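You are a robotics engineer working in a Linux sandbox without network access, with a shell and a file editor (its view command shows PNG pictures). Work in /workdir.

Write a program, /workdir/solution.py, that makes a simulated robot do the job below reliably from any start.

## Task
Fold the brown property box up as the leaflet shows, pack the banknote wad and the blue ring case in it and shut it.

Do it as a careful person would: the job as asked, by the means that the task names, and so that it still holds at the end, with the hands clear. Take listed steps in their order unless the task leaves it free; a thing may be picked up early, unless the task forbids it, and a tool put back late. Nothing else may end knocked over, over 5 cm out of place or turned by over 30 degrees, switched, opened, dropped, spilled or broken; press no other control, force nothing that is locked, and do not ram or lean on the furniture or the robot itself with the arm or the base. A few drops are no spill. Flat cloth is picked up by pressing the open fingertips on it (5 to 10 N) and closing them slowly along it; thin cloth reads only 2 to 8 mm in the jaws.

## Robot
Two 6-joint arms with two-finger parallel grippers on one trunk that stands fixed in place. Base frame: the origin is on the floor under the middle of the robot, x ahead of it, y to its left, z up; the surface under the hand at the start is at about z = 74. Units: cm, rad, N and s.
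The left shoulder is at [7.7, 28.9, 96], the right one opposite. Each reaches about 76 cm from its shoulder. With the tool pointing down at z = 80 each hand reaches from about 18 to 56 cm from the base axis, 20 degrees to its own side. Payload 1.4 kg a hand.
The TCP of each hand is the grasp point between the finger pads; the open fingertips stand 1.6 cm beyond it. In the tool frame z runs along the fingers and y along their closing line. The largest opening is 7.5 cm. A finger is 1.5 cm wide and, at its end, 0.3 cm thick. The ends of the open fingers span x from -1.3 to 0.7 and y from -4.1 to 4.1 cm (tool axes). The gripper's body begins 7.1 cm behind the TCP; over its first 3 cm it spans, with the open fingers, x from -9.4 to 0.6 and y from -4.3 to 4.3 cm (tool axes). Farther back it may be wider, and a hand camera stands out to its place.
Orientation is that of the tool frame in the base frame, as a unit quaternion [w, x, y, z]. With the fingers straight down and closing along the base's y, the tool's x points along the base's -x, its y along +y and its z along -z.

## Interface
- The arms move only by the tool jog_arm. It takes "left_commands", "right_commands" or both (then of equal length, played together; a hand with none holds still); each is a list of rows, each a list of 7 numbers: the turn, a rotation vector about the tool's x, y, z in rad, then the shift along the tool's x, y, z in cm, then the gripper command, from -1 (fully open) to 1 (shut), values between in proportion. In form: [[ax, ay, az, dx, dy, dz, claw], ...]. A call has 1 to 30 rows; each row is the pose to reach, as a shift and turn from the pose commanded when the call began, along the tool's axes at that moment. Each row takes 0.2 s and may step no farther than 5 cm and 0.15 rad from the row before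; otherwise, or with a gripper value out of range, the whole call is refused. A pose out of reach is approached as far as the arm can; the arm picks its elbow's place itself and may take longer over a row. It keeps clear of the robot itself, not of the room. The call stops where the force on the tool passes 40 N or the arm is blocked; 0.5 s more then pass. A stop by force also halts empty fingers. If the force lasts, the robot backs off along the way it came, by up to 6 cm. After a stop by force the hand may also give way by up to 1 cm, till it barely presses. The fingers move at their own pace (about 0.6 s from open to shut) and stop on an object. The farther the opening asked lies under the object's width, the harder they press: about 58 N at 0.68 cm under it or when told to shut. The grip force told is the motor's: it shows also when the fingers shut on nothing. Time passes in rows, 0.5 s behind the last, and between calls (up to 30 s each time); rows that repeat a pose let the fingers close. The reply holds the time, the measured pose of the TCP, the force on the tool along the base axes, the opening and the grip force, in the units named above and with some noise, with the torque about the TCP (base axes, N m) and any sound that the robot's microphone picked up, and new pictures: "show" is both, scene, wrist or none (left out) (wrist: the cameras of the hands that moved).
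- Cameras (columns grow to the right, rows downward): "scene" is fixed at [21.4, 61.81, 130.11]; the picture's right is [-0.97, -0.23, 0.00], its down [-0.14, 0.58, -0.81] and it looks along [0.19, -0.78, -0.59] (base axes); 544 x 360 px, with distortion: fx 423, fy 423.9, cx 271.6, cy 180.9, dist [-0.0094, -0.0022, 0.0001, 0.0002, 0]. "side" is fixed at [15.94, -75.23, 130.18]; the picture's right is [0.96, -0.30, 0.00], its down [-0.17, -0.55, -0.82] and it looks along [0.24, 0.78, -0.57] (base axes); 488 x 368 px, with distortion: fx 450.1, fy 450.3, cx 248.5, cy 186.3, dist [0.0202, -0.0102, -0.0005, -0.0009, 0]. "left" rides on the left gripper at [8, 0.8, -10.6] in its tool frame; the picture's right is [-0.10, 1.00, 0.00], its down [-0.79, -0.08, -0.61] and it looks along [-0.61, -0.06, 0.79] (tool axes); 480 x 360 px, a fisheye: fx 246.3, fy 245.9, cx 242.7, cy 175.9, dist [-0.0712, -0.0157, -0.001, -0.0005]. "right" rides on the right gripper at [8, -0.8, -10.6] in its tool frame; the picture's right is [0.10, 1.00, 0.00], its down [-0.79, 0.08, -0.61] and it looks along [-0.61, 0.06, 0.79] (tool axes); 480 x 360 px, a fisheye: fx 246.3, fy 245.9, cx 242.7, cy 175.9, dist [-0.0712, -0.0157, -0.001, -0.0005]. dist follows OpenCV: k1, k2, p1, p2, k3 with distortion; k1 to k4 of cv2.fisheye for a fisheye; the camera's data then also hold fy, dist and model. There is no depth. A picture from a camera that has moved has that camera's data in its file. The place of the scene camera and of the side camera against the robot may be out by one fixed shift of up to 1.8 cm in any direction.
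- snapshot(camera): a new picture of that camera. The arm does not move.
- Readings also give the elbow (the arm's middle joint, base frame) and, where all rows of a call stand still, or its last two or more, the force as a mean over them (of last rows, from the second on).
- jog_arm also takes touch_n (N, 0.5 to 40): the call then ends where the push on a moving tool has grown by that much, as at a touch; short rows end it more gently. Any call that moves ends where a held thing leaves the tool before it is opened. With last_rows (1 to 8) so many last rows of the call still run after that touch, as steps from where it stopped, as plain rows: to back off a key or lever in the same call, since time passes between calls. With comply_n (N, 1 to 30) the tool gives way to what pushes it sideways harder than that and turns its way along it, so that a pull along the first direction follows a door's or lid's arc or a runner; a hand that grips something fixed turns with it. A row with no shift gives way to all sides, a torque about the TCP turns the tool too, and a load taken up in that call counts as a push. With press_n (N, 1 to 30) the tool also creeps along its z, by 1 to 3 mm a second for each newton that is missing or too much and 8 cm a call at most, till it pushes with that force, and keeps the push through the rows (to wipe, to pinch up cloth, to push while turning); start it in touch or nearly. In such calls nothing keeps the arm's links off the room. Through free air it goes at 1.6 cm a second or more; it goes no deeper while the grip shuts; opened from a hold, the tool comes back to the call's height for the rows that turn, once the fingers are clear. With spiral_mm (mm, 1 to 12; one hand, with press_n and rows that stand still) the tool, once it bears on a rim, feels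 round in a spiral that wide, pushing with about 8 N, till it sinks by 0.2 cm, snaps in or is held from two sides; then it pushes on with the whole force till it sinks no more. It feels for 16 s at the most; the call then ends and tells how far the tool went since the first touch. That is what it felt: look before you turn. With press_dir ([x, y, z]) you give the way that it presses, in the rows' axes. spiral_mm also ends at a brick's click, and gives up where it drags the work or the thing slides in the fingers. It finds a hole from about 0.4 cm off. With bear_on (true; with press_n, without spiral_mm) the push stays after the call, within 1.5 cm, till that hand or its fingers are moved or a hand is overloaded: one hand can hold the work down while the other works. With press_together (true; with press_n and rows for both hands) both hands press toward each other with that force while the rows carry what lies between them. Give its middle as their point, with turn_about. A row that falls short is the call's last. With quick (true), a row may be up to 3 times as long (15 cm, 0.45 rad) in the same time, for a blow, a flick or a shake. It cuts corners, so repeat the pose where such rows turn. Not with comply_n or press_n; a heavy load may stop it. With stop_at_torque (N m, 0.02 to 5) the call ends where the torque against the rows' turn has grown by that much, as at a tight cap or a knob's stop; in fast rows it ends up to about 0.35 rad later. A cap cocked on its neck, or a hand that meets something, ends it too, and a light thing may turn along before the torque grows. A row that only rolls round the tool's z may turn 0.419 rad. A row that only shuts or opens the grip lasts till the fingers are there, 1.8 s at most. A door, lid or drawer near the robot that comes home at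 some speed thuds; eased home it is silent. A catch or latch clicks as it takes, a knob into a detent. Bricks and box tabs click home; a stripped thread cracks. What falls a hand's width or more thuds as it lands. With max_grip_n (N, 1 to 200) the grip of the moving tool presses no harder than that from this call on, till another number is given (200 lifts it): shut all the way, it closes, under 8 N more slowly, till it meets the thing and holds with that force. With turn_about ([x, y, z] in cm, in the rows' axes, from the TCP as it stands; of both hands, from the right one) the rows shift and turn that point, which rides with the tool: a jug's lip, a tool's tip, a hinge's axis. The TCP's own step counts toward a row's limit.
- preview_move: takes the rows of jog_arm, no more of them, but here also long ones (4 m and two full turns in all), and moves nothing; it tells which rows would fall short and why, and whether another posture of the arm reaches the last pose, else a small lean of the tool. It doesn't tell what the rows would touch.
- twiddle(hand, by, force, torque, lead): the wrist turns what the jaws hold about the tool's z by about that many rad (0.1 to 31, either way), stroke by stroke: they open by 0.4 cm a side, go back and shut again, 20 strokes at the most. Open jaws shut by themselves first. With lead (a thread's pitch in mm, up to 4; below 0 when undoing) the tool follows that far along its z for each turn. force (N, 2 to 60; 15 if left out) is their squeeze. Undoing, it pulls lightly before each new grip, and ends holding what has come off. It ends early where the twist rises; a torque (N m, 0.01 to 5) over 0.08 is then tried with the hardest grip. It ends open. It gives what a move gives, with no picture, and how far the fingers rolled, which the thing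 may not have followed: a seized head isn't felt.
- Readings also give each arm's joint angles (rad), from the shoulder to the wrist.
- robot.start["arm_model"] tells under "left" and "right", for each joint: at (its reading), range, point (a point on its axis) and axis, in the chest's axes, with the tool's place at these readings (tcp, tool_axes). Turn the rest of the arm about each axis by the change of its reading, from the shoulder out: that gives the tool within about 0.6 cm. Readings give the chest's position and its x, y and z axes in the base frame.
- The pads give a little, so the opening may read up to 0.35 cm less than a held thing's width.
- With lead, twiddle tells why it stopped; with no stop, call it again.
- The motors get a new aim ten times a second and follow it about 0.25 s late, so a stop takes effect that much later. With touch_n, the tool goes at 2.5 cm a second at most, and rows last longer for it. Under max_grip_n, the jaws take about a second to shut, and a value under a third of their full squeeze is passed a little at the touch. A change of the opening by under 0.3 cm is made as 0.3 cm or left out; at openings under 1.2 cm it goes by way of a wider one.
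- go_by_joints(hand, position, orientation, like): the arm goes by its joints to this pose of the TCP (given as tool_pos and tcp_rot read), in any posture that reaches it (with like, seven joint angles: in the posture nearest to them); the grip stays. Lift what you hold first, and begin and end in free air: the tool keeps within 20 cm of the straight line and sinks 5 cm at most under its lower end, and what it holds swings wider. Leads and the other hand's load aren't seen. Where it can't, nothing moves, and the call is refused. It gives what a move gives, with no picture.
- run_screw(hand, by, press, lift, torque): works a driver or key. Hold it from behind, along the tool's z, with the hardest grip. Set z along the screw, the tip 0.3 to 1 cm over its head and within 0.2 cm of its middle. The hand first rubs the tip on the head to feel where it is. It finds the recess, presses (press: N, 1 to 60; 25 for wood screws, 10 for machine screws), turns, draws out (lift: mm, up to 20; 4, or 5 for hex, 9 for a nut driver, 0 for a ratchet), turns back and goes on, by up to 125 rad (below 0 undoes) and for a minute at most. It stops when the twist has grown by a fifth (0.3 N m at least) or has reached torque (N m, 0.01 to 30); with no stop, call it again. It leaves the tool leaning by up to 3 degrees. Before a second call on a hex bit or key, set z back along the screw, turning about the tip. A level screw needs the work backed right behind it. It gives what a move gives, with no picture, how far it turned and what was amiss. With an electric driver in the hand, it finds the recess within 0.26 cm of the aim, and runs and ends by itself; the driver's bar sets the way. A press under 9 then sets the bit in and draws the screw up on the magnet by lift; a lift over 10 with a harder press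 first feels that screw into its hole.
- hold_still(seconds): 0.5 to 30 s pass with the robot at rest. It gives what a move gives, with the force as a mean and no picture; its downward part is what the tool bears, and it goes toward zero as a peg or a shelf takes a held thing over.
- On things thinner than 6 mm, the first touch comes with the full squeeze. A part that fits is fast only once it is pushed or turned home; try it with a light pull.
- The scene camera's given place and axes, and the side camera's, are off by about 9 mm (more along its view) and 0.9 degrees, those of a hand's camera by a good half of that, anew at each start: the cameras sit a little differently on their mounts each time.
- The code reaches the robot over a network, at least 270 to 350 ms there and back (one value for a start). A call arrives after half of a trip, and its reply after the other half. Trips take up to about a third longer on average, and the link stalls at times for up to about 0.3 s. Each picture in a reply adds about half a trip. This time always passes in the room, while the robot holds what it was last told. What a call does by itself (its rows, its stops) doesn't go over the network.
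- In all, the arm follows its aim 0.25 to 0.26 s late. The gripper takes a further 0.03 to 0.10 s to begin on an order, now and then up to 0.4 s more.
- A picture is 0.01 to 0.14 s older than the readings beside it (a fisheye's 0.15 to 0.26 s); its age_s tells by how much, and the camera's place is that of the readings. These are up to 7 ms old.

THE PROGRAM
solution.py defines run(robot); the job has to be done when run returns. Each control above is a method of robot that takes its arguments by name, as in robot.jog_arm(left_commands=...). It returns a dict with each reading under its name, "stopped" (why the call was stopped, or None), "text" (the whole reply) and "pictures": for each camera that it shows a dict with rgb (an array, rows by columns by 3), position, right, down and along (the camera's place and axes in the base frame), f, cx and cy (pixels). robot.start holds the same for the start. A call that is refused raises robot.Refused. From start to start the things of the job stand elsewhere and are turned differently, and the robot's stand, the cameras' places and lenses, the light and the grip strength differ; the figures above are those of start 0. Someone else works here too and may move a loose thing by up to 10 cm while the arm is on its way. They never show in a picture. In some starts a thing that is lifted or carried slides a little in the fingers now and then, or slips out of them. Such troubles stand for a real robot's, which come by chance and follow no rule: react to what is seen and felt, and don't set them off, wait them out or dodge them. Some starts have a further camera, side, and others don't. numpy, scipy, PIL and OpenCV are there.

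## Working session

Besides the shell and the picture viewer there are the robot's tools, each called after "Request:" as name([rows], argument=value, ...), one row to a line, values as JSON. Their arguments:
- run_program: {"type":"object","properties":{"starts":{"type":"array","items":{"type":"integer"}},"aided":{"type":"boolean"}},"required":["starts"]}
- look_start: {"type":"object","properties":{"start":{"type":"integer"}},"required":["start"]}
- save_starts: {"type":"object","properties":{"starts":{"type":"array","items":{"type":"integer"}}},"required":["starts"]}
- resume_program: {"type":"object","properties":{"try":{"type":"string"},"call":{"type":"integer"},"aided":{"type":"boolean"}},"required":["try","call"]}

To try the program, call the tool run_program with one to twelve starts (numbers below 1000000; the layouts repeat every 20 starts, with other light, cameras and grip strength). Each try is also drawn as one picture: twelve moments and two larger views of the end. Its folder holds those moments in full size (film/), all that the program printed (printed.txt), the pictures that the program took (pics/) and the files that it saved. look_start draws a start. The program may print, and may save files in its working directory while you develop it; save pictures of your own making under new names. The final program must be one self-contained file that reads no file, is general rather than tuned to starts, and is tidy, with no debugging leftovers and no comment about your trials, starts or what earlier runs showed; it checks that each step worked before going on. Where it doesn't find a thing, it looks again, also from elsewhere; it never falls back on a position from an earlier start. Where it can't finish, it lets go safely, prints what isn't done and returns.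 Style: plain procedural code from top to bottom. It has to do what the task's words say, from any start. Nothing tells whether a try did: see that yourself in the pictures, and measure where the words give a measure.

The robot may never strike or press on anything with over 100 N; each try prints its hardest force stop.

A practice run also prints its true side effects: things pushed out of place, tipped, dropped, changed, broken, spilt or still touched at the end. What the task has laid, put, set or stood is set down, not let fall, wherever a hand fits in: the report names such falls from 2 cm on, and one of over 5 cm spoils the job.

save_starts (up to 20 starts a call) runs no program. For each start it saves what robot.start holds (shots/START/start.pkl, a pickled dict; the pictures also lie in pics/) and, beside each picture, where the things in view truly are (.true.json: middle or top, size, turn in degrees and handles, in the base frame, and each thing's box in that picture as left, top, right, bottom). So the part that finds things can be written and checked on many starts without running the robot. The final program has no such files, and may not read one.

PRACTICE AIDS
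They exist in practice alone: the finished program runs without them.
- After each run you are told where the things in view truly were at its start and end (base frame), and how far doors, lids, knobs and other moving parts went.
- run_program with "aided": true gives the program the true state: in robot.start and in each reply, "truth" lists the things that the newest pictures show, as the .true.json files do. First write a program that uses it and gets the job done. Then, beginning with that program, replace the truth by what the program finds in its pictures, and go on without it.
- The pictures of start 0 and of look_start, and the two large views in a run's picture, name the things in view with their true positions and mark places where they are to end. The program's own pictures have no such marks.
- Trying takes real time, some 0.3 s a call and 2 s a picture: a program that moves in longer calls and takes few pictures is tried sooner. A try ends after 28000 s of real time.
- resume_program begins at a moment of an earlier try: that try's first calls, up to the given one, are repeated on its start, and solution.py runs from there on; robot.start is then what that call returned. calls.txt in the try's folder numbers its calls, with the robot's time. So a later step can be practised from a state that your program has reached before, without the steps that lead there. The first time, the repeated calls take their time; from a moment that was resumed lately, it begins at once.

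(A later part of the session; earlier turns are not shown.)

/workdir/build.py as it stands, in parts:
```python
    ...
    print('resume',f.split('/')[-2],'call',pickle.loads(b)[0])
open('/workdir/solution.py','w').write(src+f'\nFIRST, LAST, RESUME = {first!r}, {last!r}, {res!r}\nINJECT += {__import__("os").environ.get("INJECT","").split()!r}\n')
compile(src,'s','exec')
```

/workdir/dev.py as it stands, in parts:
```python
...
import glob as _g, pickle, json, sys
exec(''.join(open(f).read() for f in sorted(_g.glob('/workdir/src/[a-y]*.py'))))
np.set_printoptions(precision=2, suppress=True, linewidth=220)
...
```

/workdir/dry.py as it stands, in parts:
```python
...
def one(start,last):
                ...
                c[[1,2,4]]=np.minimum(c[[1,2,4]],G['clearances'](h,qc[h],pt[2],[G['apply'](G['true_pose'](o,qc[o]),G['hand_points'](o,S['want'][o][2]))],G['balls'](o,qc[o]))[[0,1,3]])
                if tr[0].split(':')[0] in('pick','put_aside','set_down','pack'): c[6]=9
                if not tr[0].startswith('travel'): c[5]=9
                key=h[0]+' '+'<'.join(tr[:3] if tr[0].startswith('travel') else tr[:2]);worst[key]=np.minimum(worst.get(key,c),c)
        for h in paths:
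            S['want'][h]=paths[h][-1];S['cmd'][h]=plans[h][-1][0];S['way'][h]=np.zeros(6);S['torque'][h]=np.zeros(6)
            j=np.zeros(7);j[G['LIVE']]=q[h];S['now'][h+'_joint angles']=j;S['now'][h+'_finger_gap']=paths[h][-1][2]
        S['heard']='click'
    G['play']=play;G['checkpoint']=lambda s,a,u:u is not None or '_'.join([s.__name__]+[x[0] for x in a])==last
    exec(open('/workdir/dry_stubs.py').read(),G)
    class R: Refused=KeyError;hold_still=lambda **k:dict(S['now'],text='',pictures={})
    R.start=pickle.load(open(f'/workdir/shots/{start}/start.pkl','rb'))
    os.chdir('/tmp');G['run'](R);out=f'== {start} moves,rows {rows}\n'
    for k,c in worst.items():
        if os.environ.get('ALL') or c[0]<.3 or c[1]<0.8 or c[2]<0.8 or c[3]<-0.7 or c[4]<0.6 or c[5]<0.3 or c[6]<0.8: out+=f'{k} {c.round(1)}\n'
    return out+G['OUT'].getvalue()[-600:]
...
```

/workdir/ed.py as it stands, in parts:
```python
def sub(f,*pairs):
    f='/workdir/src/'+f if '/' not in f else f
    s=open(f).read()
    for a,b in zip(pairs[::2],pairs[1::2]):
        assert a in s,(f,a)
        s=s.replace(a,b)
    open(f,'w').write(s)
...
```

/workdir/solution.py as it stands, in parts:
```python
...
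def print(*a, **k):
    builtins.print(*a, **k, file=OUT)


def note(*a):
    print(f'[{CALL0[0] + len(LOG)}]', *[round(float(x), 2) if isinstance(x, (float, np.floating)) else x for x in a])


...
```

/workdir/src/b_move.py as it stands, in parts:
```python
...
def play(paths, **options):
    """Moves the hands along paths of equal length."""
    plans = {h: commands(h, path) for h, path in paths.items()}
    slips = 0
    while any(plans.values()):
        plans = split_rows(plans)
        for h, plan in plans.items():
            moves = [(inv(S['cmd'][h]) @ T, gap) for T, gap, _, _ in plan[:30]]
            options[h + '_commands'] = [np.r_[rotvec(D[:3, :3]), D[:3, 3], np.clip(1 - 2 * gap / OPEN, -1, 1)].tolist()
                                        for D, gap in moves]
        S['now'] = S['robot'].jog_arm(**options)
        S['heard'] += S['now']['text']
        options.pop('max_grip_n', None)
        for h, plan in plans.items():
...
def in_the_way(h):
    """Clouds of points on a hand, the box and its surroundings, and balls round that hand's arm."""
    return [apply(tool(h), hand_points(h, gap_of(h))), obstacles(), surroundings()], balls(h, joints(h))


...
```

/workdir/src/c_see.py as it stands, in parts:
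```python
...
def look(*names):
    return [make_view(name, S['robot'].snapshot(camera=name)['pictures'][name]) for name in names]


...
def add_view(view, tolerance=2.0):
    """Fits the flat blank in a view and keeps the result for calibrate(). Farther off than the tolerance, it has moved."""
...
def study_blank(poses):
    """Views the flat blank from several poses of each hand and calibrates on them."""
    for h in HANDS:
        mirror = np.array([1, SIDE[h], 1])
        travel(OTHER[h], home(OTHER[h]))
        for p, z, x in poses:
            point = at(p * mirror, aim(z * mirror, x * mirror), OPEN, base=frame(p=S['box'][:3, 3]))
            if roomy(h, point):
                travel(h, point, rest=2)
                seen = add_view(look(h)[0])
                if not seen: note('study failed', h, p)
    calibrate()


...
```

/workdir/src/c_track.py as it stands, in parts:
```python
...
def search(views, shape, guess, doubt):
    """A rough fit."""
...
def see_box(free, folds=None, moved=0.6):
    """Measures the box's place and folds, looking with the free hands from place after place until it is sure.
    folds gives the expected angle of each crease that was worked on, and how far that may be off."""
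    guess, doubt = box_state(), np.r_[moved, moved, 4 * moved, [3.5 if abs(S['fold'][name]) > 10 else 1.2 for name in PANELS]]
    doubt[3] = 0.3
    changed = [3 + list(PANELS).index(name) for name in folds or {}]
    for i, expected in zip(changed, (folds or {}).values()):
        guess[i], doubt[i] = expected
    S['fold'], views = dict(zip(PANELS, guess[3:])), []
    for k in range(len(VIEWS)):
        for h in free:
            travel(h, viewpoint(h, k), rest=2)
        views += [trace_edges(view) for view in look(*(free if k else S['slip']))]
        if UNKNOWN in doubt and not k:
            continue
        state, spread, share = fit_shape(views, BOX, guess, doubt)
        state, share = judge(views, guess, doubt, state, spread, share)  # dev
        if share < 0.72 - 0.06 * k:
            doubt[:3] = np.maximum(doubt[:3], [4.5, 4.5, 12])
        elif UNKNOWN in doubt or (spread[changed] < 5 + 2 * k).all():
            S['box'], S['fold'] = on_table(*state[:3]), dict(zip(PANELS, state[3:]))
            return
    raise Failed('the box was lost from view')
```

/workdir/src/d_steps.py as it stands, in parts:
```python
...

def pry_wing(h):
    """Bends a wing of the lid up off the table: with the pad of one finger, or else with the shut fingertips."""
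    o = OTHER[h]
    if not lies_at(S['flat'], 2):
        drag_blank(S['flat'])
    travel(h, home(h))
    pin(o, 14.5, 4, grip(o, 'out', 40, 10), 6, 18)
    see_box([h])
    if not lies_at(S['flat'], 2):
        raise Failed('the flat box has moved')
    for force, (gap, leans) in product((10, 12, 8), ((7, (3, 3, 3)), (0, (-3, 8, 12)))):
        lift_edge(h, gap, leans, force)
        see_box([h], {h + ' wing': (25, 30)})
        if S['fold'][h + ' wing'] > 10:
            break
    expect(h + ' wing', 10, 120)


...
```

```bash
cd /workdir && sed -n 401,750p src/d_steps.py; cat src/e_main.py
```

```text
        pin(OTHER[h], 0, 16.5, grip(OTHER[h], 'out', 41), 7, 18)
    back, bent = S['fold']['back'], S['fold'][h + ' wing']
    travel(h, point(back, bent, 6, 4.5))
    go({h: [point(back, bent, 2.7, 4.5), point(back, bent, 2.7, 1.5), point(88, bent, 2.7, 1.5), point(88, bent, 2.7, 0)]}, rest=2)
    go({h: [point(88, a, 2.7, 0) for a in (0, -15, -27)]}, rest=2); rep('turned')
    go({h: [point(88, *rest) for rest in ((-15, 2.7, 0), (-5, 2.7, 0), (-5, 2.7, 4), (-5, 2.7, 4), (-5, 7, 4))]})
    see_box([h], {h + ' wing': (0, 12), 'back': (84, 6)})
    expect(h + ' wing', -25, 14)


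def on_lid(h, angle, gap, out=0, push=0):
    """The waypoint with the jaws round the lid and one of its wings, or so far out from there."""
    R = grip(h, 'out', 60, angle - 90)
    return at(lid_point(h, angle, 9, 7) - out * R[:, 2], R, gap, -push * EZ)


def hold_lid(h, angle, goal=None):
    """Takes the upright lid in the jaws, slides the box to a goal and holds it down with the lid at the angle."""
    now = max(S['fold']['back'] + 0.45 * S['fold']['lid'], 79)
    if S['hold'][h] != 'lid':
        release(h)
        travel(h, on_lid(h, now, 6.5, 8))
        pinch(h, [on_lid(h, now, 6.5), on_lid(h, now, 0)], 'lid')
    release(OTHER[h])
    go({h: [on_lid(h, angle, 0)]}, rest=0)
    if goal is not None:
        S['box'] = goal
    go({h: [on_lid(h, angle, 0), on_lid(h, angle, 0, push=10)]})
    see_box([OTHER[h]], {'back': (angle, 6)}, 1.0)


# ---------------------------------------------------------------- the front wall and the ears

def on_front(h, angle, gap, tilt=0, reach=2.4, push=0, lean=35):
    """The waypoint with the jaws round the front wall, which stands at this angle to the table while the floor
    is tilted up about the back crease."""
    crease = DEEP * EX + turn(EY, tilt) @ spot(h, -2 * DEEP, 4, CARD / 2)
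    return at(crease + turn(EY, angle) @ [-reach, 0, 0], grip(h, 'out', lean, 90 - angle), gap, -push * EZ)


def tip_back(h):
    """Pushes the lid down on the table, so that the floor stands up with the front wall on top."""
    if not lies_at(S['flat'], 2):
        hold_lid(h, 84, S['flat'])
    release(h)
    R = grip(h, 'out', 35, 20)
    travel(OTHER[h], home(OTHER[h]))
    travel(h, at(lid_point(h, 110, 11, 5), R))
    go({h: [at(lid_point(h, a, 11, 5), R) for a in (90, 70, 50, 30)]}, step=0.6, rest=4)
    go({h: [at(spot(h, 14, 14, 10), R)]}, step=2)
    see_box([h], {'floor': (70, 30), 'back': (70, 4)}, 1.5)
    expect('floor', 55, 105)


def raise_front(h):
    """Takes the front wall of the box that lies on its back, and bends it while setting the box down again."""
    if S['fold']['floor'] < 55:
        tip_back(OTHER[h])
    tilt, start = S['fold']['floor'], place_of(S['box'])
    travel(OTHER[h], home(OTHER[h]))
    travel(h, on_front(h, tilt, 6, tilt, 8))
    pinch(h, [on_front(h, tilt, 6, tilt), on_front(h, tilt, 0, tilt)], 'front')
    go({h: [on_front(h, 62, 0, 62), on_front(h, 62, 0, 62, push=4), on_front(h, 90, 0, 50, push=4)]}); rep('bent', h)
    way = []
    for a, part in ((35, 0.5), (17, 1), (0, 1)):
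        S['box'] = on_table(*start + part * (place_of(S['work']) - start))
        way.append(on_front(h, 90, 0, a, push=1))
    go({h: way + [on_front(h, 80, 0), on_front(h, 80, 0, push=12)]}); rep('down', h)
    see_box([OTHER[h]], {'floor': (0, 1), 'front': (80, 8)}, 1.5)
    expect('front', 65, 100)


def hold_front(h, angle):
    """Takes the front wall in the jaws, stands it at the angle and holds the box down by it, in its working place."""
    if 'front' not in S['hold'].values() and S['box'][0, 3] < 35.5:
        hold_lid(OTHER[h], 84, S['work'])
    now, gap = max(S['fold']['front'], 68), np.interp(S['fold']['front'], [45, 68], [7.4, 4.5])
    if S['hold'][h] != 'front':
        release(h)
        travel(h, on_front(h, now, gap, reach=7.5, lean=44))
        pinch(h, [on_front(h, now, opening, lean=44) for opening in (gap, 0)], 'front')
        S['fold']['front'] = now
        release(OTHER[h])
    p, R, _ = wanted(h)
    T = hinge((-DEEP, 0, 0), EY, np.radians(angle - now))
    if not lies_at(S['work'], 1.5):
        go({h: [at(p, R)]}, rest=0)
        S['box'] = S['work']
    go({h: [at(apply(T, p), T[:3, :3] @ R), at(apply(T, p), T[:3, :3] @ R, 0, -12 * EZ)]})
    see_box([OTHER[h]], {'front': (angle, 6), 'back': (S['fold']['back'], 5)}, 1.0)


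def fold_ear(h, wall):
    """Sweeps an ear of the 'back' or 'front' wall inward, far enough for it to spring back square."""
    name, end = f'{h} {wall} ear', 1 if wall == 'back' else -1
    crease = spot(h, end * (DEEP + 0.2), EAR, 2.0 if end > 0 else 1.6)

    def point(a, more=0):
        if end > 0:
            R = grip(h, 'near', *(np.interp(a, [20, 90, 140], ends) for ends in ((60, 55, 42), (0, 5, 35), (0, 25, 42))))
        else:
            R = grip(h, 'out', np.interp(a, [40, 150], [35, 40]), np.interp(a, [40, 150], [8, -10]))
        r = np.interp(a, [40, 90], [3.6, 3.3]) + more
        return crease + r * spot(h, -end * np.sin(np.radians(a)), np.cos(np.radians(a)), 0), R
    if wall == 'back':
        hold_lid(OTHER[h], 84, S['upright'])
    else:
        hold_front(OTHER[h], 80)
    first = S['fold'][name] - 35
    travel(h, at(*point(first, 2)))
    go({h: [at(*point(a)) for a in (first, -30, -10, 15) if a >= first]})
    follow(h, [point(a) for a in (40, 65, 90, 115, 135, 150, 162, 168) if a > first], 2); rep('swept', h)
    go({h: [at(*point(a)) for a in (140, 110, 80, 60)] + [at(*point(50, 2.5))]})
    see_box([h], {name: (96, 25)})
    expect(name, 78, 125)


# ---------------------------------------------------------------- the side walls

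def side_creases(h):
    return tuple(f'{h} {name}' for name in ('outer', 'top', 'inner', 'front ear', 'back ear'))


def rolled(h):
    outer, top, inner = (S['fold'][name] for name in side_creases(h)[:3])
    return outer > 80 and outer + top + inner > 255


def jaws(h, inner, outer):
    """The waypoint that puts the two fingertips at these places (v, z)."""
    (v, z), (dv, dz) = np.add(inner, outer) / 2, np.subtract(outer, inner)
    return spot(h, -1.5, v, z), grip(h, 'near', np.degrees(np.arctan2(-dz, dv)), 16), np.hypot(dv, dz)


def in_wall(h, v, lean, gap, push=0, z=1.1):
    """The waypoint with the jaws round a side wall, or over it."""
    return at(spot(h, -1.3 - z / 6, v, z), grip(h, 'near', lean, 16), gap, -push * EZ)


def seat_tab(h):
    S['heard'] = ''
    go({h: [in_wall(h, 7.9, -7, 2.8)]})
    inject('seat', h)  # dev
    seated = any(rock_wall(h) for _ in range(3))
    go({h: [at(*wanted(h)[:2], 3), in_wall(h, 8.35, 0, 3), in_wall(h, 8.35, 0, 3, z=7), in_wall(h, 16, 20, 3, z=9)]},
       max_grip_n=200)
    if not seated:
        raise Failed(f'the {h} wall did not click home')


def roll_side(h):
    """Gets the fingers under a side flap, stands it up and rolls it over the ears until its tab is home."""
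    o = OTHER[h]
    hold_front(o, 88)
    R = grip(h, 'near', 70, 0)
    if S['fold']['back'] < 82:
        travel(h, at(spot(h, 10, 12, 4), R))
        go({h: [at(spot(h, u, 6.5, 4), R) for u in (8, 5.3)]}); rep('nudged', h)
        go({h: [at(spot(h, 8, 6.5, 4), R), at(spot(h, 10, 14, 4), R)]}, step=0.6); rep('left')
    R = grip(h, 'near', 55, 28)
    travel(h, at(spot(h, 0, 22, 1.5), R))
    held = wanted(o)
    tilted = S['box'] @ hinge(spot(o, 0, WIDE, 0), SIDE[h] * EX, np.radians(8))
    go({o: [at(*held, -2 * EZ), at(*held, -2 * EZ, base=tilted)]})
    go({h: [at(spot(h, 0, 20, 0.6), R), at(spot(h, 0, 16.5, 0.6), R), at(spot(h, 0, 16.5, 2), R)]})
    go({o: [at(*held, -2 * EZ), at(*held, -12 * EZ)]})
    go({h: [at(*jaws(h, *pair)) for pair in [((15.8, 3.2), (16.3, 2.4)), ((14, 5.4), (15.5, 2.7)), ((11.8, 7), (13.8, 3)),
                                             ((9.5, 7.6), (11.8, 3)), ((8.2, 7.9), (10.4, 3))]]}); rep('up', h)
    follow(h, [jaws(h, *pair) for pair in [((6.8, 7.9), (9.2, 3)), ((5.8, 7.1), (8.8, 3)), ((5.3, 6), (8.7, 3)), ((5.2, 4.8), (8.7, 3)), ((5.4, 3.8), (8.7, 2.8)),
                                         ((5.9, 2.9), (8.7, 2.5)), ((6.5, 2.2), (8.7, 2.1))]], 4); rep('rolled', h)
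    seat_tab(h)
    see_box([h], {'back': (87, 5), **{name: (90, 3) for name in side_creases(h)}})
    if not rolled(h):
        raise Failed(f'the {h} wall has sprung open')


# ---------------------------------------------------------------- the lid

def round_wing(h, a, beyond=0, push=0, fold=None):
    """The waypoint with one finger behind the lid and the other behind its wing, which is folded by a degrees."""
    along, front = turn(EZ, a)[:2] @ [beyond + np.interp(a, [120, 170], [2.9, 2.3]), -0.3, 0]
    rear = min(front, -np.interp(a, [100, 140], [1, 0.1]))
    lid = panel_poses({**S['fold'], **(fold or {})})['lid']
    p = spot(h, DEEP + HIGH + 4.9, WING + 0.1 + along, (front + rear) / 2)
    return apply(lid, p), lid[:3, :3] @ turn(EY, 90) @ grip(h, 'out', 72), front - rear, push * lid[:3, :3] @ turn(SIDE[h] * EX, a) @ EZ


def clamp_wing(h):
    """Folds a wing flat against the lid and keeps both in the jaws."""
    first = S['fold'][h + ' wing'] - 25
    travel(h, at(*round_wing(h, first / 2, 3.5)))
    go({h: [at(*round_wing(h, a)) for a in (first, 5)]})
    follow(h, [round_wing(h, a, push=np.interp(a, [45, 110], [2, 1])) for a in (30, 45, 60, 75, 90, 112, 135, 155)], 4)
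    go({h: [at(*round_wing(h, 178)[:2])]}, rest=5, max_grip_n=20); rep('clamped', h)
    S['hold'][h] = 'wing'


def fold_wings(h):
    """Folds both wings in and the lid half way; the other hand keeps its wing clamped."""
    o = OTHER[h]
    if S['fold'][o + ' wing'] > 40:
        clamp_wings()
    else:
        hold_lid(o, 88, S['work'])
        clamp_wing(h)
        go({h: [at(*wanted(h), -10 * EZ)]})
        release(o)
        see_box([o], {h + ' wing': (170, 3), 'lid': (0, 8)})
        clamp_wing(o)
    lids = np.linspace(S['fold']['lid'], 45, 5)[1:]
    go({k: [at(*round_wing(k, 178, fold={'back': 90, 'lid': lid})[:2], 0, -3 * EZ) for lid in lids] for k in HANDS}, max_grip_n=200); rep('lid', *HANDS)
    let_go(h, 1.8)
    see_box([h], {h + ' wing': (103, 12), o + ' wing': (170, 3), 'lid': (45, 10)}, 1.0)
    expect(h + ' wing', 90, 130)


def round_corner(h, lid, tuck, push=0.0):
    """The waypoint with one finger on the tuck flap and the other over the lid, or on it once the flap is folded."""
    poses = panel_poses({**S['fold'], 'back': 90, 'lid': lid, 'tuck': tuck})
    far = apply(poses['lid'], spot(h, DEEP + HIGH + 6.3, 2.5, -0.1))
    near = apply(poses['tuck'], spot(h, DEEP + HIGH + LID + 3.2, 2.5, -0.1))
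    du, _, dz = far - near
    dz = max(dz, 0.25 * du)
    return (near + [du / 2, 0, dz / 2], grip(h, 'out', 25, np.degrees(np.arctan2(dz, du))), np.hypot(du, dz),
            push * poses['tuck'][:3, 2])


def fold_tuck(h):
    o = OTHER[h]
    p, R, _ = wanted(o)
    travel(h, home(h))
    S['box'] = on_table(41, 4, 15)
    go({o: [at(p, R, 0, -EZ)]}, rest=0)
    go({o: [at(p, R, 0, -5 * EZ)]})
    see_box([h], {'lid': (45, 8)}, 1.0)
    lid = S['fold']['lid'] + S['fold']['back'] - 90
    p, R, gap, _ = round_corner(h, lid, 0)
    travel(h, at(p + 3 * EZ, R, gap))
    go({h: [at(p + 0.5 * EZ, R, gap)]})
    for a, push in ((25, 3.5), (50, 3.5), (75, 3.5), (95, 3), (114, 3)):
        go(braced(h, [at(*round_corner(h, lid + 1, a, push))])); rep(f'tuck {a}', h)


def straddle(h, near, far):
    """The waypoint that puts the two fingertips at these places (u, z) over the box."""
    (u, z), (du, dz) = np.add(near, far) / 2, np.subtract(far, near)
    return spot(h, u, 2.5, z), grip(h, 'out', 25, np.degrees(np.arctan2(dz, du))), np.hypot(du, dz)


def shut_lid(h):
    o = OTHER[h]
    held, lid = {k: S['want'][k] for k in HANDS}, S['fold']['lid'] + S['fold']['back'] - 90
    for a in (54, 62, 69):
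        T = S['box'] @ hinge((DEEP, 0, HIGH), -EY, np.radians(a - lid)) @ inv(S['box'])
        go({k: [at(*held[k][:3], base=T)[:3] + held[k][3:]] for k in HANDS}); rep(f'lid {a}', h, o)
    inject('lid', h)  # dev
    go({k: [at(*wanted(k), -EZ)] for k in HANDS})
    let_go(o, 1.4); rep('o left')
    for near, far, push in (((-4.6, 5.7), (-1.1, 7), 2), ((-5.6, 6.1), (-1.3, 6.3), 3), ((-6, 6.3), (-1.5, 5.15), 3), ((-6, 6.3), (-1.5, 5.15), 8)):
        go({h: [at(*straddle(h, near, far), -push * EZ)]}); rep(f'shut', h)


def lift_edge(h, gap, leans, force):
    """Pushes on the edge of a wing, toward its crease, and carries it up by friction."""
    inward, R = spot(h, 0, -1, 0), grip(h, 'near', leans[0], 20)
    edge = spot(h, 15.7, 12, 0) + gap / 2 * R @ inward
    start = catch_edge(h, R, gap, edge, inward)
    for angles in ((0.3, 1, 4, 7), (9.5,), (12,), (15,), (18,), (22,), (27,), (32,), (37,)):
        way = []
        for a in angles:
            Q, R = turn(SIDE[h] * EX, a), grip(h, 'near', np.interp(a, [0, 1, 7], leans), 20)
            lift = np.interp(a, [0, 1, 7, 17], [-1.5, 0, 1.1, 3.2])
            way.append(at(start + 4.2 * (inward - Q @ inward), R, gap, Q @ (np.interp(a, [4, 12], [6, force]) * inward + lift * EZ)))
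        go({h: way}, step=0.15); rep(f'f pry {a} {tip(h) - wanted(h)[0]}')
        if (tip(h) - wanted(h)[0]) @ inward > 0.9:
            break
    rep(f'pry {start - edge} {a}')
    go(braced(h, [at(tip(h), R, gap), at(edge - 2 * inward + 3 * EZ, R, gap)]))


def is_shut():
    return S['fold']['back'] + S['fold']['lid'] > 175


def close_box(h):
    if S['fold']['lid'] < 65:
        fold_wings(h)
        fold_tuck(h)
        shut_lid(h)
    else:
        travel(OTHER[h], home(OTHER[h]))
        press_lid(h)
    S['fold'].update({'lid': 88, 'tuck': 88, 'left wing': 103, 'right wing': 103})
    rise(h, height=5)
    see_box(HANDS, {'back': (90, 2), 'lid': (88, 25), 'tuck': (88, 12)}, 1.0)
    if not is_shut():
        raise Failed('the lid stands open')


def rock_wall(h):
    """Squeezes the rolled wall and rocks it: one way lifts its tab over the floor, the other draws it into its slot.
    Tells whether the tab clicked."""
    go({h: [in_wall(h, 7.9, -7, 0)]}, rest=5, max_grip_n=8); rep('f shut', h)
    go({h: [in_wall(h, 8.1, 3, 0), in_wall(h, 8, 10, 0)]}, step=0.3); rep('f out', h)
    go({h: [in_wall(h, 8, 10, 0, 8)]}, rest=3, max_grip_n=45)
    for v, lean in ((8.35, 0), (8.4, -7), (8.5, -14), (8.65, -19), (8.8, -23)):
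        go({h: [in_wall(h, v, lean, 0, 8)]}, step=0.3, rest=2); rep(f'f in {lean}', h)
        if 'click' in S['heard'] or gap_of(h) > 0.9 - 0.07 * lean:
            break
    rep(f'seated {lean}')
    return 'click' in S['heard']


def carry(h, way, step=2):
    """Moves the item that a hand holds, and makes sure before and after that it is still in the fingers."""
    if gap_of(h) > 1.3:
        go({h: way}, step=step)
    if gap_of(h) <= 1.3:
        S['hold'][h] = None
        raise Failed('it slipped from the fingers')


def free_berth(h):
    """Where (v) an item goes: in the hand's own half of the box, or in the middle of the room beside the other item."""
    for name, place in S['packed'].items():
        taken = placed(SHAPES[name], place)[:, 1]
        return (taken.min() - 6.9) / 2 if place[1] > 0 else (taken.max() + 6.9) / 2
    return SIDE[h] * 2.9


def clamp_wings():
    """Clamps wings that were folded before, both at once so that the box stays put."""
    first = min(S['fold'][h + ' wing'] for h in HANDS) - 25
    for h in HANDS:
        travel(h, at(*round_wing(h, first / 2, 3.5)))
    go({h: [at(*round_wing(h, a, push=push)) for a, push in zip(np.linspace(first, 160, 6), (0, 1, 2, 2, 2, 2))] for h in HANDS}, step=0.5)
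    go({h: [at(*round_wing(h, 178)[:2])] for h in HANDS}, rest=5, max_grip_n=20); rep('clamped', *HANDS)
    S['hold'] = dict.fromkeys(HANDS, 'wing')


def press_lid(h):
    p = apply(panel_poses(S['fold'])['lid'], spot(h, DEEP + HIGH + 7.5, 0, 0))
    R = grip(h, 'out', 20, 5)
    travel(h, at(p + 3 * EZ, R))
    go({h: [at(p, R), at((p[0], 0, HIGH), R), at((p[0], 0, HIGH), R, 0, -8 * EZ)]}, step=0.5)


# ---------------------------------------------------------------- the job

def steps_left():
    """What is still to do, in order: words for it, the creases it may move, its function and that one's arguments."""
    fold, walled = S['fold'], all(map(rolled, HANDS))
    front = ('front', 'left front ear', 'right front ear')
    steps = [('work' not in S, 'find the things', (), lay_out)]
    steps += [(name not in {**S['items'], **S['packed']}, f'find the {name}', (), find_dropped, name) for name in ITEMS]
    steps += [(not walled and not parked(name), f'set the {name} aside', (), park, name) for name in S['items']]
    steps += [(not S['studied'], 'lay the flat box out', (), settle_blank),
              (fold['back'] < 14, 'lift the lid', ('back', 'left wing'), lift_lid, 'left'),
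              (fold['back'] < 55, 'fold the back wall up', ('back', 'lid', 'left wing'), raise_back, 'left'),
              (fold['left wing'] > 14 and not walled, 'straighten the lid', ('back', 'left wing'), flatten_wing, 'left'),
              (fold['front'] < 20 or fold['floor'] > 10, 'fold the front wall up', ('floor', 'front', 'back'), raise_front, 'left')]
    steps += [(fold[f'{h} {wall} ear'] < 68 and fold[h + ' outer'] < 20, f'fold the {wall} ears in',
               front + ('back', 'lid', f'{h} {wall} ear'), fold_ear, h, wall) for wall in ('back', 'front') for h in HANDS]
    steps += [(not rolled(h), f'roll the {h} wall in', front + ('back',) + side_creases(h), roll_side, h) for h in HANDS[::-1]]
    steps += [(name not in S['packed'], f'pack the {name}', ('lid',), pack, name) for name in ITEMS]
    steps += [(not is_shut(), 'shut the lid', ('lid', 'tuck', 'left wing', 'right wing'), close_box, 'left')]
    return [step[1:] for step in steps if step[0]]


def clear_hands(keep=()):
    """Lets go, but for sound holds of the kinds to keep, and takes the free hands out of the way. Gives those hands."""
    free = [h for h in HANDS if S['hold'][h] not in keep or not CARD / 3 < gap_of(h) < 3 * CARD]
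    for h in free:
        if not S['hold'][h] and cdist([S['want'][h][0]], obstacles()).min() < 5:
            let_go(h)
    for h in free:
        release(h)
    for h in free:
        travel(h, home(h))
    return free


def recover(creases, keep):
    """After a step that failed, clears the hands and sees how the box stands."""
    if 'work' in S:
        free = clear_hands(keep)
        if S['studied']:
            see_box(free, {name: (S['fold'][name], UNKNOWN) for name in creases}, 2.0)


def work():
    """Takes step after step, until all are done or have failed too often."""
    failures, unsure = [], None
    while steps_left():
        words, creases, step, *arguments = steps_left()[0]
        if checkpoint(step, arguments, unsure): break  # dev
        try:
            if unsure is None:
                step(*arguments)
            else:
                recover(unsure, ('front', 'lid') if failures.count(words) % 2 else ())
            unsure = None
        except (Failed, S['robot'].Refused) as trouble:
            print(f'Trying to {words}: {trouble}.'); note(where())
            failures.append(words)
            unsure = creases
            if failures.count(words) > 4 or len(failures) > 12:
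                return


def run(robot):
    begin(robot)
    try:
        work()
    finally:
        left = dict.fromkeys(step[0] for step in steps_left())
        print('Not done: ' + ', '.join(left) + '.' if left else 'The box is folded, packed and shut.')
        for _ in range(3 if 'work' in S else 0):
            try:
                clear_hands()
                break
            except (Failed, robot.Refused) as trouble:
                print(f'Trying to clear the hands: {trouble}.')
```

```bash
cd /workdir && cat src/z_dbg.py dry_stubs.py ed.py sum.sh last.sh
```

```text
import sys, pickle, io, builtins, base64, zlib, traceback, time
np.set_printoptions(precision=2, suppress=True, linewidth=220)
OUT = io.StringIO()
LOG = []
SHORT = {'front wall': 'front', 'back wall': 'back', 'lid': 'lid', 'tuck flap': 'tuck'}
for _s in HANDS:
    for _n, _k in (('outer wall', 'outer'), ('wall top', 'top'), ('inner wall', 'inner'), ('front ear', 'front ear'), ('back ear', 'back ear'), ('lid wing', 'wing')):
        SHORT[_s + ' ' + _n] = _s + ' ' + _k
TRUTH = {}
OLD = {}
CALL0 = [0]
SHOWN = {}
DONE = []
STOP = False
INJECT = []


def print(*a, **k):
    builtins.print(*a, **k, file=OUT)


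def note(*a):
    print(f'[{CALL0[0] + len(LOG)}]', *[round(float(x), 2) if isinstance(x, (float, np.floating)) else x for x in a])


def true_fold():
    f = {SHORT[n[19:]]: t for n, t in TRUTH.items() if 'moves' in t}
    out = {k: t['now'] for k, t in f.items()}
    for k, t in f.items():
        if k.endswith('ear') and k.split()[1] not in out and TRUTH.get('brown property box', {}).get('tilt', 9) < 2:
            a = np.array(t['axis']) * SIDE[k.split()[0]]
            out[k.split()[1]] = round(float(np.degrees(np.arctan2(abs(a[2]), np.sign(a[0]) * np.hypot(*a[:2])))), 1)
    return out


def abbr(k):
    return ''.join(w[0] for w in k.split()).upper() if ' ' in k else k


def rep(tag='', *hands):
    b = TRUTH.get('brown property box')
    s = tag
    if b:
        where = f" box {b['centre']} y{b['yaw'] + 90:.0f} t{b['tilt']} "
        s += (where if where != SHOWN.get('box') else ' ') + ' '.join(f'{abbr(k)}={v:.3g}' for k, v in sorted(true_fold().items()) if abs(v - SHOWN.get(k, 0)) > 0.8)
        SHOWN.update({k: v for k, v in true_fold().items() if abs(v - SHOWN.get(k, 0)) > 0.8}, box=where)
    for h in hands:
        s += f" | {h[0]} tip {tip(h)} err {tip(h) - apply(inv(S['box']), S['want'][h][0])} gap {gap_of(h)}"
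    if s.strip() != 'see': note(s)


class Spy:
    def __init__(self, robot):
        self.robot, self.start, self.Refused = robot, robot.start, robot.Refused

    def __getattr__(self, name):
        def call(**k):
            r = getattr(self.robot, name)(**k)
            if r.get('truth'):
                if name != 'snapshot': OLD.update(TRUTH); TRUTH.clear()
                TRUTH.update({t['name']: t for t in r['truth']})
            e = dict({a: b for a, b in r.items() if a != 'pictures'}, call=name, pics=list(r.get('pictures') or {}))
            if e['pics']:
                e['S'] = pickle.dumps({a: ({x: y for x, y in b.items() if x not in ('pictures', 'truth')} if a == 'now' else b) for a, b in S.items() if a not in ('robot', 'bright', 'views', 'heard')})
            LOG.append(e)
            if name != 'snapshot':
                extra = [l for l in r['text'].split('\n') if not l.startswith(('t:', 'left_', 'right_', 'chest', 'stops so far', 'left joints', 'right joints'))]
                if extra: note('>>', extra)
            return r
        return call


def checkpoint(step, args, unsure):
    name = '_'.join([step.__name__] + [a[0] for a in args]) if unsure is None else 'recover'
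    rep('== before ' + name)
    if name == LAST or (unsure is not None and STOP): DONE.append(1)
    st = {a: b for a, b in S.items() if a not in ('robot', 'heard')}
    st['now'] = {a: b for a, b in S['now'].items() if a != 'pictures'}
    if S['studied']: st['bright'] = {}
    st['heard'] = ''
    SHOWN[name] = SHOWN.get(name, 0) + 1
    pickle.dump((CALL0[0] + len(LOG), st), open(f'ck_{name}{SHOWN[name] if SHOWN[name] > 1 else ""}.pkl', 'wb'))
    return bool(DONE)


def run(robot, real_run=run, real_begin=begin):
    global begin
    spy = Spy(robot)
    TRUTH.update({t['name']: t for t in robot.start.get('truth') or []})
    t0 = time.process_time()
    if RESUME:
        CALL0[0], st = pickle.loads(zlib.decompress(base64.b64decode(RESUME)))
        begin = lambda robot: S.update(st, robot=spy)
    try:
        real_run(spy)
    except Exception:
        print(where(), repr(sys.exc_info()[1]))
    finally:
        rep(f'END cpu {time.process_time() - t0:.0f}')
        pickle.dump(LOG, open('log.pkl', 'wb'))
        open('out.txt', 'w').write(OUT.getvalue())


def true_box():
    b = TRUTH.get('brown property box')
    if b and b['tilt'] > 10:
        return np.r_[TRUTH['brown property box back wall']['pivot'][:2] - DEEP * S['box'][:2, 0], place_of(S['box'])[2] - S['gauge'][2]]
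    A, B = ([np.zeros(2)], [b['centre'][:2]]) if b else ([], [])
    for n, p in (('left outer wall', (0, WIDE)), ('right outer wall', (0, -WIDE)), ('front wall', (-DEEP, 0)), ('back wall', (DEEP, 0))):
        if 'brown property box ' + n in TRUTH:
            A.append(p); B.append(TRUTH['brown property box ' + n]['pivot'][:2])
    A, B = np.array(A) @ [1, 1j], np.array(B) @ [1, 1j]
    a = np.degrees(np.angle(np.vdot(A - A.mean(), B - B.mean())))
    if b: a = np.clip(a, b['yaw'] + 89.5, b['yaw'] + 90.5) if len(A) > 2 else b['yaw'] + 90
    c = B.mean() - np.exp(1j * np.radians(a)) * A.mean()
    return np.array([c.real, c.imag, a])


def item_error(name, place):
    t = TRUTH.get({WAD: WAD, CASE: 'blue ring case'}[name])
    m = 180 if name == WAD else 90
    return t and np.r_[place[:2] - t['centre'][:2], (place[2] - t['yaw'] + m / 2) % m - m / 2]


def judge(views, guess, doubt, state, spread, share):
    names = list(PANELS)
    shown = ' '.join(f'{abbr(n)}={state[3 + i]:.0f}~{spread[3 + i]:.0f}' for i, n in enumerate(names) if doubt[3 + i] > 4)
    true = None
    if 'brown property box' in TRUTH:
        S.setdefault('gauge', place_of(S['box']) - true_box())
        fold = {**true_fold(), 'floor': TRUTH['brown property box']['tilt']}
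        true = np.r_[true_box() + S['gauge'], [fold.get(n, np.nan) for n in names]]
        e = np.nan_to_num(state - true)
        shown += f' err {e[:3]} ' + ' '.join(f'{abbr(n)}{e[3 + i]:+.0f}' for i, n in enumerate(names) if abs(e[3 + i]) > 6)
    LOG[-1]['fit'] = dict(guess=guess, doubt=doubt.copy(), state=state, true=true, count=len(views), by=sys._getframe(2).f_code.co_name)
    if true is not None and (np.hypot(*e[:2]) > 1 or abs(e[2]) > 4 or np.abs(e[3:][doubt[3:] > 4]).max(initial=0) > 14):
        shown += ' WRONG'
    note(f'see q{share:.2f}', shown)
    return state, share


def where():
    return ' < '.join(f'{f.name}:{f.lineno}' for f in traceback.extract_tb(sys.exc_info()[2])[:0:-1])


def true_item(name):
    t = TRUTH.get({WAD: WAD, CASE: 'blue ring case'}[name])
    return t and (place_of(inv(on_table(*true_box())) @ on_table(*t['centre'][:2], t['yaw'])), t['centre'][2], t.get('tilt'))


def inject(tag, h):
    if tag in INJECT:
        INJECT.remove(tag)
        note('INJECT', tag)
        if tag != 'over': raise Failed('injected')
        name, S['hold'][h] = S['hold'][h], None
        go({h: [at(*wanted(h)[:2], 6.5)]}, rest=3)
        go({h: [at(*wanted(h)[:2], 0)]}, rest=5)
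        S['hold'][h] = name
        note('fell', true_item(name))


import os
_note=note
def note(*a):
    if a[0] in os.environ.get('N','tight route').split(','): _note(*a)
def rep(*a): pass
def look(*a): return []
def trace_edges(v,m=1,_f=trace_edges): return v and _f(v)
def felt(h): return np.array([0,-5.*SIDE[h],0])
_av,_fb,_fi,_fs,_cal=add_view,find_blank,find_item,fit_shape,calibrate
def add_view(v,t=2): return (_av(v,t) or True) if v else True
def plan_places(_f=plan_places):
    global look,fit_item,find_item,fit_shape,calibrate
    _f()
    look=lambda *a:[None]
    fit_item=lambda v,n,p:(1,S['items'][n])
    find_item=lambda *a:None
    fit_shape=lambda v,s,g,d:(g,0*g,1)
    def calibrate(): S['box']=on_table(*S['places'][-1])
def study_blank(p,_f=study_blank):
    global look
    look=lambda *a:[None];_f(p)
def judge(v,g,d,s,sp,q): return s,q
def true_item(n): return 0
INJECT+=os.environ.get('INJECT','').split()
def gap_of(h):
    g=S['now'][h+'_finger_gap'];c=sys._getframe(1)
    return c.f_locals['width'] if c.f_code.co_name=='pick' else 5 if c.f_code.co_name=='carry' else max(g,0.14)
def sub(f,*pairs):
    f='/workdir/src/'+f if '/' not in f else f
    s=open(f).read()
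    for a,b in zip(pairs[::2],pairs[1::2]):
        assert a in s,(f,a)
        s=s.replace(a,b)
    open(f,'w').write(s)
def func(f,text):
    """replace (or append) top-level functions"""
    import re
    f='/workdir/src/'+f if '/' not in f else f
    s=open(f).read()
    for blk in re.split(r'\n(?=def )','\n'+text.strip())[1:]:
        name=re.match(r'def (\w+)',blk)[1]
        m=re.search(r'^def '+name+r'\(.*?(?=^[^\s)]|\Z)',s,re.S|re.M)
        s=s[:m.start()]+blk.rstrip()+'\n\n\n'+s[m.end():] if m else s.rstrip()+'\n\n\n'+blk.rstrip()+'\n\n\n'
    open(f,'w').write(s)
#!/bin/bash
# sum.sh [runprefix]: troubles of all tries of the last run
D=$(ls -d /workdir/runs/$1* | tail -1)
for d in ${D%_start*}_start*; do echo "## ${d##*/} pry $(grep -h '\] pry' $d/out.txt | sed 's/.*\] pry \[[^]]*\] \([0-9.]*\).*/\1/' | tr '\n' ' ') seat $(grep -ho 'seated [-0-9]*' $d/out.txt | cut -c8- | tr '\n' ' ') looks $(grep -c '\] see' $d/out.txt) minq $(grep -ho 'see q[0-9.]*' $d/out.txt | sort | head -1 | cut -c6-)"
grep -h -E 'Trying|Not done|is folded|WRONG|MOVED|tight|>>|Error| < |study failed' $d/out.txt | grep -v "'heard: click'\]" | cut -c1-200; done
#!/bin/bash
# last.sh [width] [grep pattern]: output of all tries of the last run
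D=$(ls -d /workdir/runs/* | tail -1); ln -sfn $D /workdir/L
for d in ${D%_start*}_start*; do echo "## ${d##*/}"; grep -v -e '^$' -e '== before' $d/out.txt | grep -E "${2:-.}" | cut -c1-${1:-220}; done
```

```bash
cd /workdir && grep -n "^def " src/*.py | awk -F'[ (]' '{print $2}' | sort | uniq -d; grep -n "def see_box" src/*.py; ls runs | tail -8
```

```text
run
see_box
src/c_track.py:179:def see_box(free, folds=None, moved=0.6):
src/c_u_items.py:12:def see_box(free, folds=None, moved=0.6):
071_start6
071_start8
072_start22
072_start25
072_start29
072_start30
072_start31
072_start34
```

```bash
cd /workdir && cp -r src old/src_072b && cat >> ed.py <<'EOF'
def cut(f,name):
    import re
    f='/workdir/src/'+f;s=open(f).read()
    m=re.search(r'^def '+name+r'\(.*?(?=^[^\s)]|\Z)',s,re.S|re.M)
    open(f,'w').write(s[:m.start()]+s[m.end():]);return m[0].rstrip()+'\n\n\n'
def before(f,name,text):
    sub(f,f'\ndef {name}(','\n'+text.strip()+f'\n\n\ndef {name}(')
def move(f,name,ahead,g=None): before(g or f,ahead,cut(f,name))
EOF
cat > _e.py <<'EOF'
from ed import *
cut('c_u_items.py','see_box')
move('c_u_items.py','box_state','see_box','c_track.py')
move('c_u_items.py','viewpoint','see_box','c_track.py')
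for a,b in (('lift_edge','pry_wing'),('rock_wall','seat_tab'),('carry','pick'),('free_berth','pack'),('clamp_wings','fold_wings'),('press_lid','is_shut')): move('d_steps.py',a,b)
move('b_move.py','split_rows','play')
move('c_see.py','survey','find_blank')
move('c_see.py','obstacles','surroundings','c_u_items.py')
move('b_move.py','begin','steps_left','e_main.py')
sub('/workdir/dry.py',"lambda s,a,u:u is not None or","lambda s,a,u:(u is not None and not os.environ.get('INJECT')) or")
EOF
python3 _e.py; export OMP_NUM_THREADS=1 OPENBLAS_NUM_THREADS=1; time INJECT="seat over lid" ./dry.py 45,56
```

```text
room*10,arm,slab,table,hand,box,things
== 45 moves,rows [366, 3369]
l fold_wings:1787<close_box:1852 [-0.3 14.1  2.6  3.5 10.6  9.  15.1]
l let_go:1193<fold_wings:1788 [-0.3 14.1  2.9  3.5 10.6  9.  15.9]
r travel:439<clamp_wings:1768<fold_wings:1778 [ 0.5 26.  16.2  2.4 21.2  3.9  0. ]
l clamp_wings:1769<fold_wings:1778 [-0.4 13.8  2.4  2.7 10.2  9.  18.3]
r clamp_wings:1769<fold_wings:1778 [ 1.  13.8 16.8  2.7 10.3  9.   0. ]
l clamp_wings:1770<fold_wings:1778 [ 0.3 13.9  3.9  3.5 10.3  9.  18.3]
Trying to roll the right wall in: injected.
Trying to shut the lid: injected.
The box is folded, packed and shut.
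== 56 moves,rows [361, 3344]
Trying to roll the right wall in: injected.
Trying to shut the lid: injected.
The box is folded, packed and shut.
real	0m34.361s
user	1m7.577s
sys	0m0.359s
```

```bash
cd /workdir && cat > final.py <<'EOF'
#!/usr/bin/env python3
# final.py [out]: strips the dev hooks and writes the clean program
import glob,re,sys,ast
out=[]
for f in sorted(glob.glob('/workdir/src/[a-y]*.py')):
    for l in open(f).read().rstrip().split('\n')+['','']:
        if l.endswith('# dev') or re.match(r'\s*(if .*: )?(rep|note)\(',l): continue
        out.append(re.sub(r'; (rep|note)\(.*','',l))
s=re.sub(r'\n{4,}','\n\n\n','\n'.join(out)).rstrip()+'\n'
t=ast.parse(s)
names=[n.id for n in ast.walk(t) if isinstance(n,ast.Name) and isinstance(n.ctx,ast.Load)]
defs=[n.name for n in t.body if isinstance(n,ast.FunctionDef)]+[x.id for n in t.body if isinstance(n,ast.Assign) for y in n.targets for x in ast.walk(y) if isinstance(x,ast.Name)]
print('unused',[d for d in defs if d not in names and d!='run'],'twice',{d for d in defs if defs.count(d)>1})
import builtins
known=set(defs)|set(dir(builtins))|{(a.asname or a.name) for n in t.body if isinstance(n,(ast.Import,ast.ImportFrom)) for a in n.names}
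for n in t.body:
    if isinstance(n,ast.FunctionDef):
        w=list(ast.walk(n));st={x.id for x in w if isinstance(x,ast.Name) and not isinstance(x.ctx,ast.Load)}|{x.arg for x in w if isinstance(x,ast.arg)}|{x.name for x in w[1:] if isinstance(x,(ast.FunctionDef,ast.ExceptHandler))}
        ld={x.id for x in w if isinstance(x,ast.Name) and isinstance(x.ctx,ast.Load)}
        if ld-st-known or st-ld-{'_',None}: print(n.name,'undefined',ld-st-known,'unused',st-ld-{'_',None})
print('lines',s.count('\n'),'long',[i+1 for i,l in enumerate(s.split('\n')) if len(l)>130])
open((sys.argv[1:]+['/workdir/solution.py'])[0],'w').write(s)
EOF
chmod +x final.py; cat > _e.py <<'EOF'
from ed import *
sub('c_see.py',"""                seen = add_view(look(h)[0])
                if not seen: note('study failed', h, p)
""","""                add_view(look(h)[0])
""")
EOF
python3 _e.py; ./final.py; awk 'length>130' solution.py
```

```text
unused [] twice set()
commands undefined {'Failed'} unused set()
play undefined {'Failed'} unused set()
swing undefined {'Failed'} unused set()
travel undefined {'Failed'} unused set()
find_blank undefined {'Failed'} unused set()
block_shape undefined set() unused {'angles'}
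see_box undefined {'Failed'} unused set()
find_item undefined {'Failed'} unused set()
follow undefined {'Failed'} unused set()
pinch undefined {'Failed'} unused set()
expect undefined {'Failed'} unused set()
best_grasp undefined {'Failed'} unused set()
carry undefined {'Failed'} unused set()
pick undefined {'Failed'} unused set()
set_down undefined {'Failed'} unused set()
park undefined {'Failed'} unused set()
drag_blank undefined {'Failed'} unused set()
pry_wing undefined {'Failed'} unused set()
seat_tab undefined {'Failed'} unused set()
roll_side undefined {'Failed'} unused set()
close_box undefined {'Failed'} unused set()
work undefined {'Failed'} unused set()
run undefined {'Failed'} unused set()
lines 1937 long [431, 561, 625, 847, 948, 1049, 1464, 1525, 1543, 1720, 1736, 1754, 1772, 1819, 1876]
                        for a, b in zip(stops, stops[1:]) for q in np.linspace(a[:6], b[:6], 3 + int(np.abs(b - a)[:6].max() / 0.1)))
                wood=np.percentile(np.r_[hue[warm & (hue > 0.4)], 0.6], 40), warm=cv2.erode(warm.astype(np.uint8), np.ones((3, 3))))
        scores = [cv2.filter2D(card, -1, shape / np.hypot(*np.gradient(shape)).sum(), borderType=cv2.BORDER_CONSTANT) for card in cards]
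        distance, index = distance_transform_edt(~edges | (np.abs(np.sin(direction - k * np.pi / BINS)) > 0.33), return_indices=True)
            return np.vstack([project(view, T, points @ block) - edges for view, T, (points, edges, _) in zip(views, cameras(x), pairs)])
    disc, ring = ([cv2.filter2D(vote, -1, kernel / kernel.sum()) for vote in votes] for kernel in (radius < 2.3, abs(radius - 6) < 1))
            way.append(at(start + 4.2 * (inward - Q @ inward), R, gap, Q @ (np.interp(a, [4, 12], [6, force]) * inward + lift * EZ)))
    go({h: [point(a, r) for a, r in ((9, 12), (25, 11), (45, 9.5), (65, 8), (90, 7), (120, 5.5), (145, 4.5), (170, 4.2))]}, step=0.8)
    go({h: [point(back, bent, 2.7, 4.5), point(back, bent, 2.7, 1.5), point(88, bent, 2.7, 1.5), point(88, bent, 2.7, 0)]}, rest=2)
    follow(h, [jaws(h, *pair) for pair in [((6.8, 7.9), (9.2, 3)), ((5.8, 7.1), (8.8, 3)), ((5.3, 6), (8.7, 3)), ((5.2, 4.8), (8.7, 3)), ((5.4, 3.8), (8.7, 2.8)),
    return apply(lid, p), lid[:3, :3] @ turn(EY, 90) @ grip(h, 'out', 72), front - rear, push * lid[:3, :3] @ turn(SIDE[h] * EX, a) @ EZ
    go({h: [at(*round_wing(h, a, push=push)) for a, push in zip(np.linspace(first, 160, 6), (0, 1, 2, 2, 2, 2))] for h in HANDS}, step=0.5)
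    go({k: [at(*round_wing(k, 178, fold={'back': 90, 'lid': lid})[:2], 0, -3 * EZ) for lid in lids] for k in HANDS}, max_grip_n=200)
    for near, far, push in (((-4.6, 5.7), (-1.1, 7), 2), ((-5.6, 6.1), (-1.3, 6.3), 3), ((-6, 6.3), (-1.5, 5.15), 3), ((-6, 6.3), (-1.5, 5.15), 8)):
              (fold['front'] < 20 or fold['floor'] > 10, 'fold the front wall up', ('floor', 'front', 'back'), raise_front, 'left')]
```

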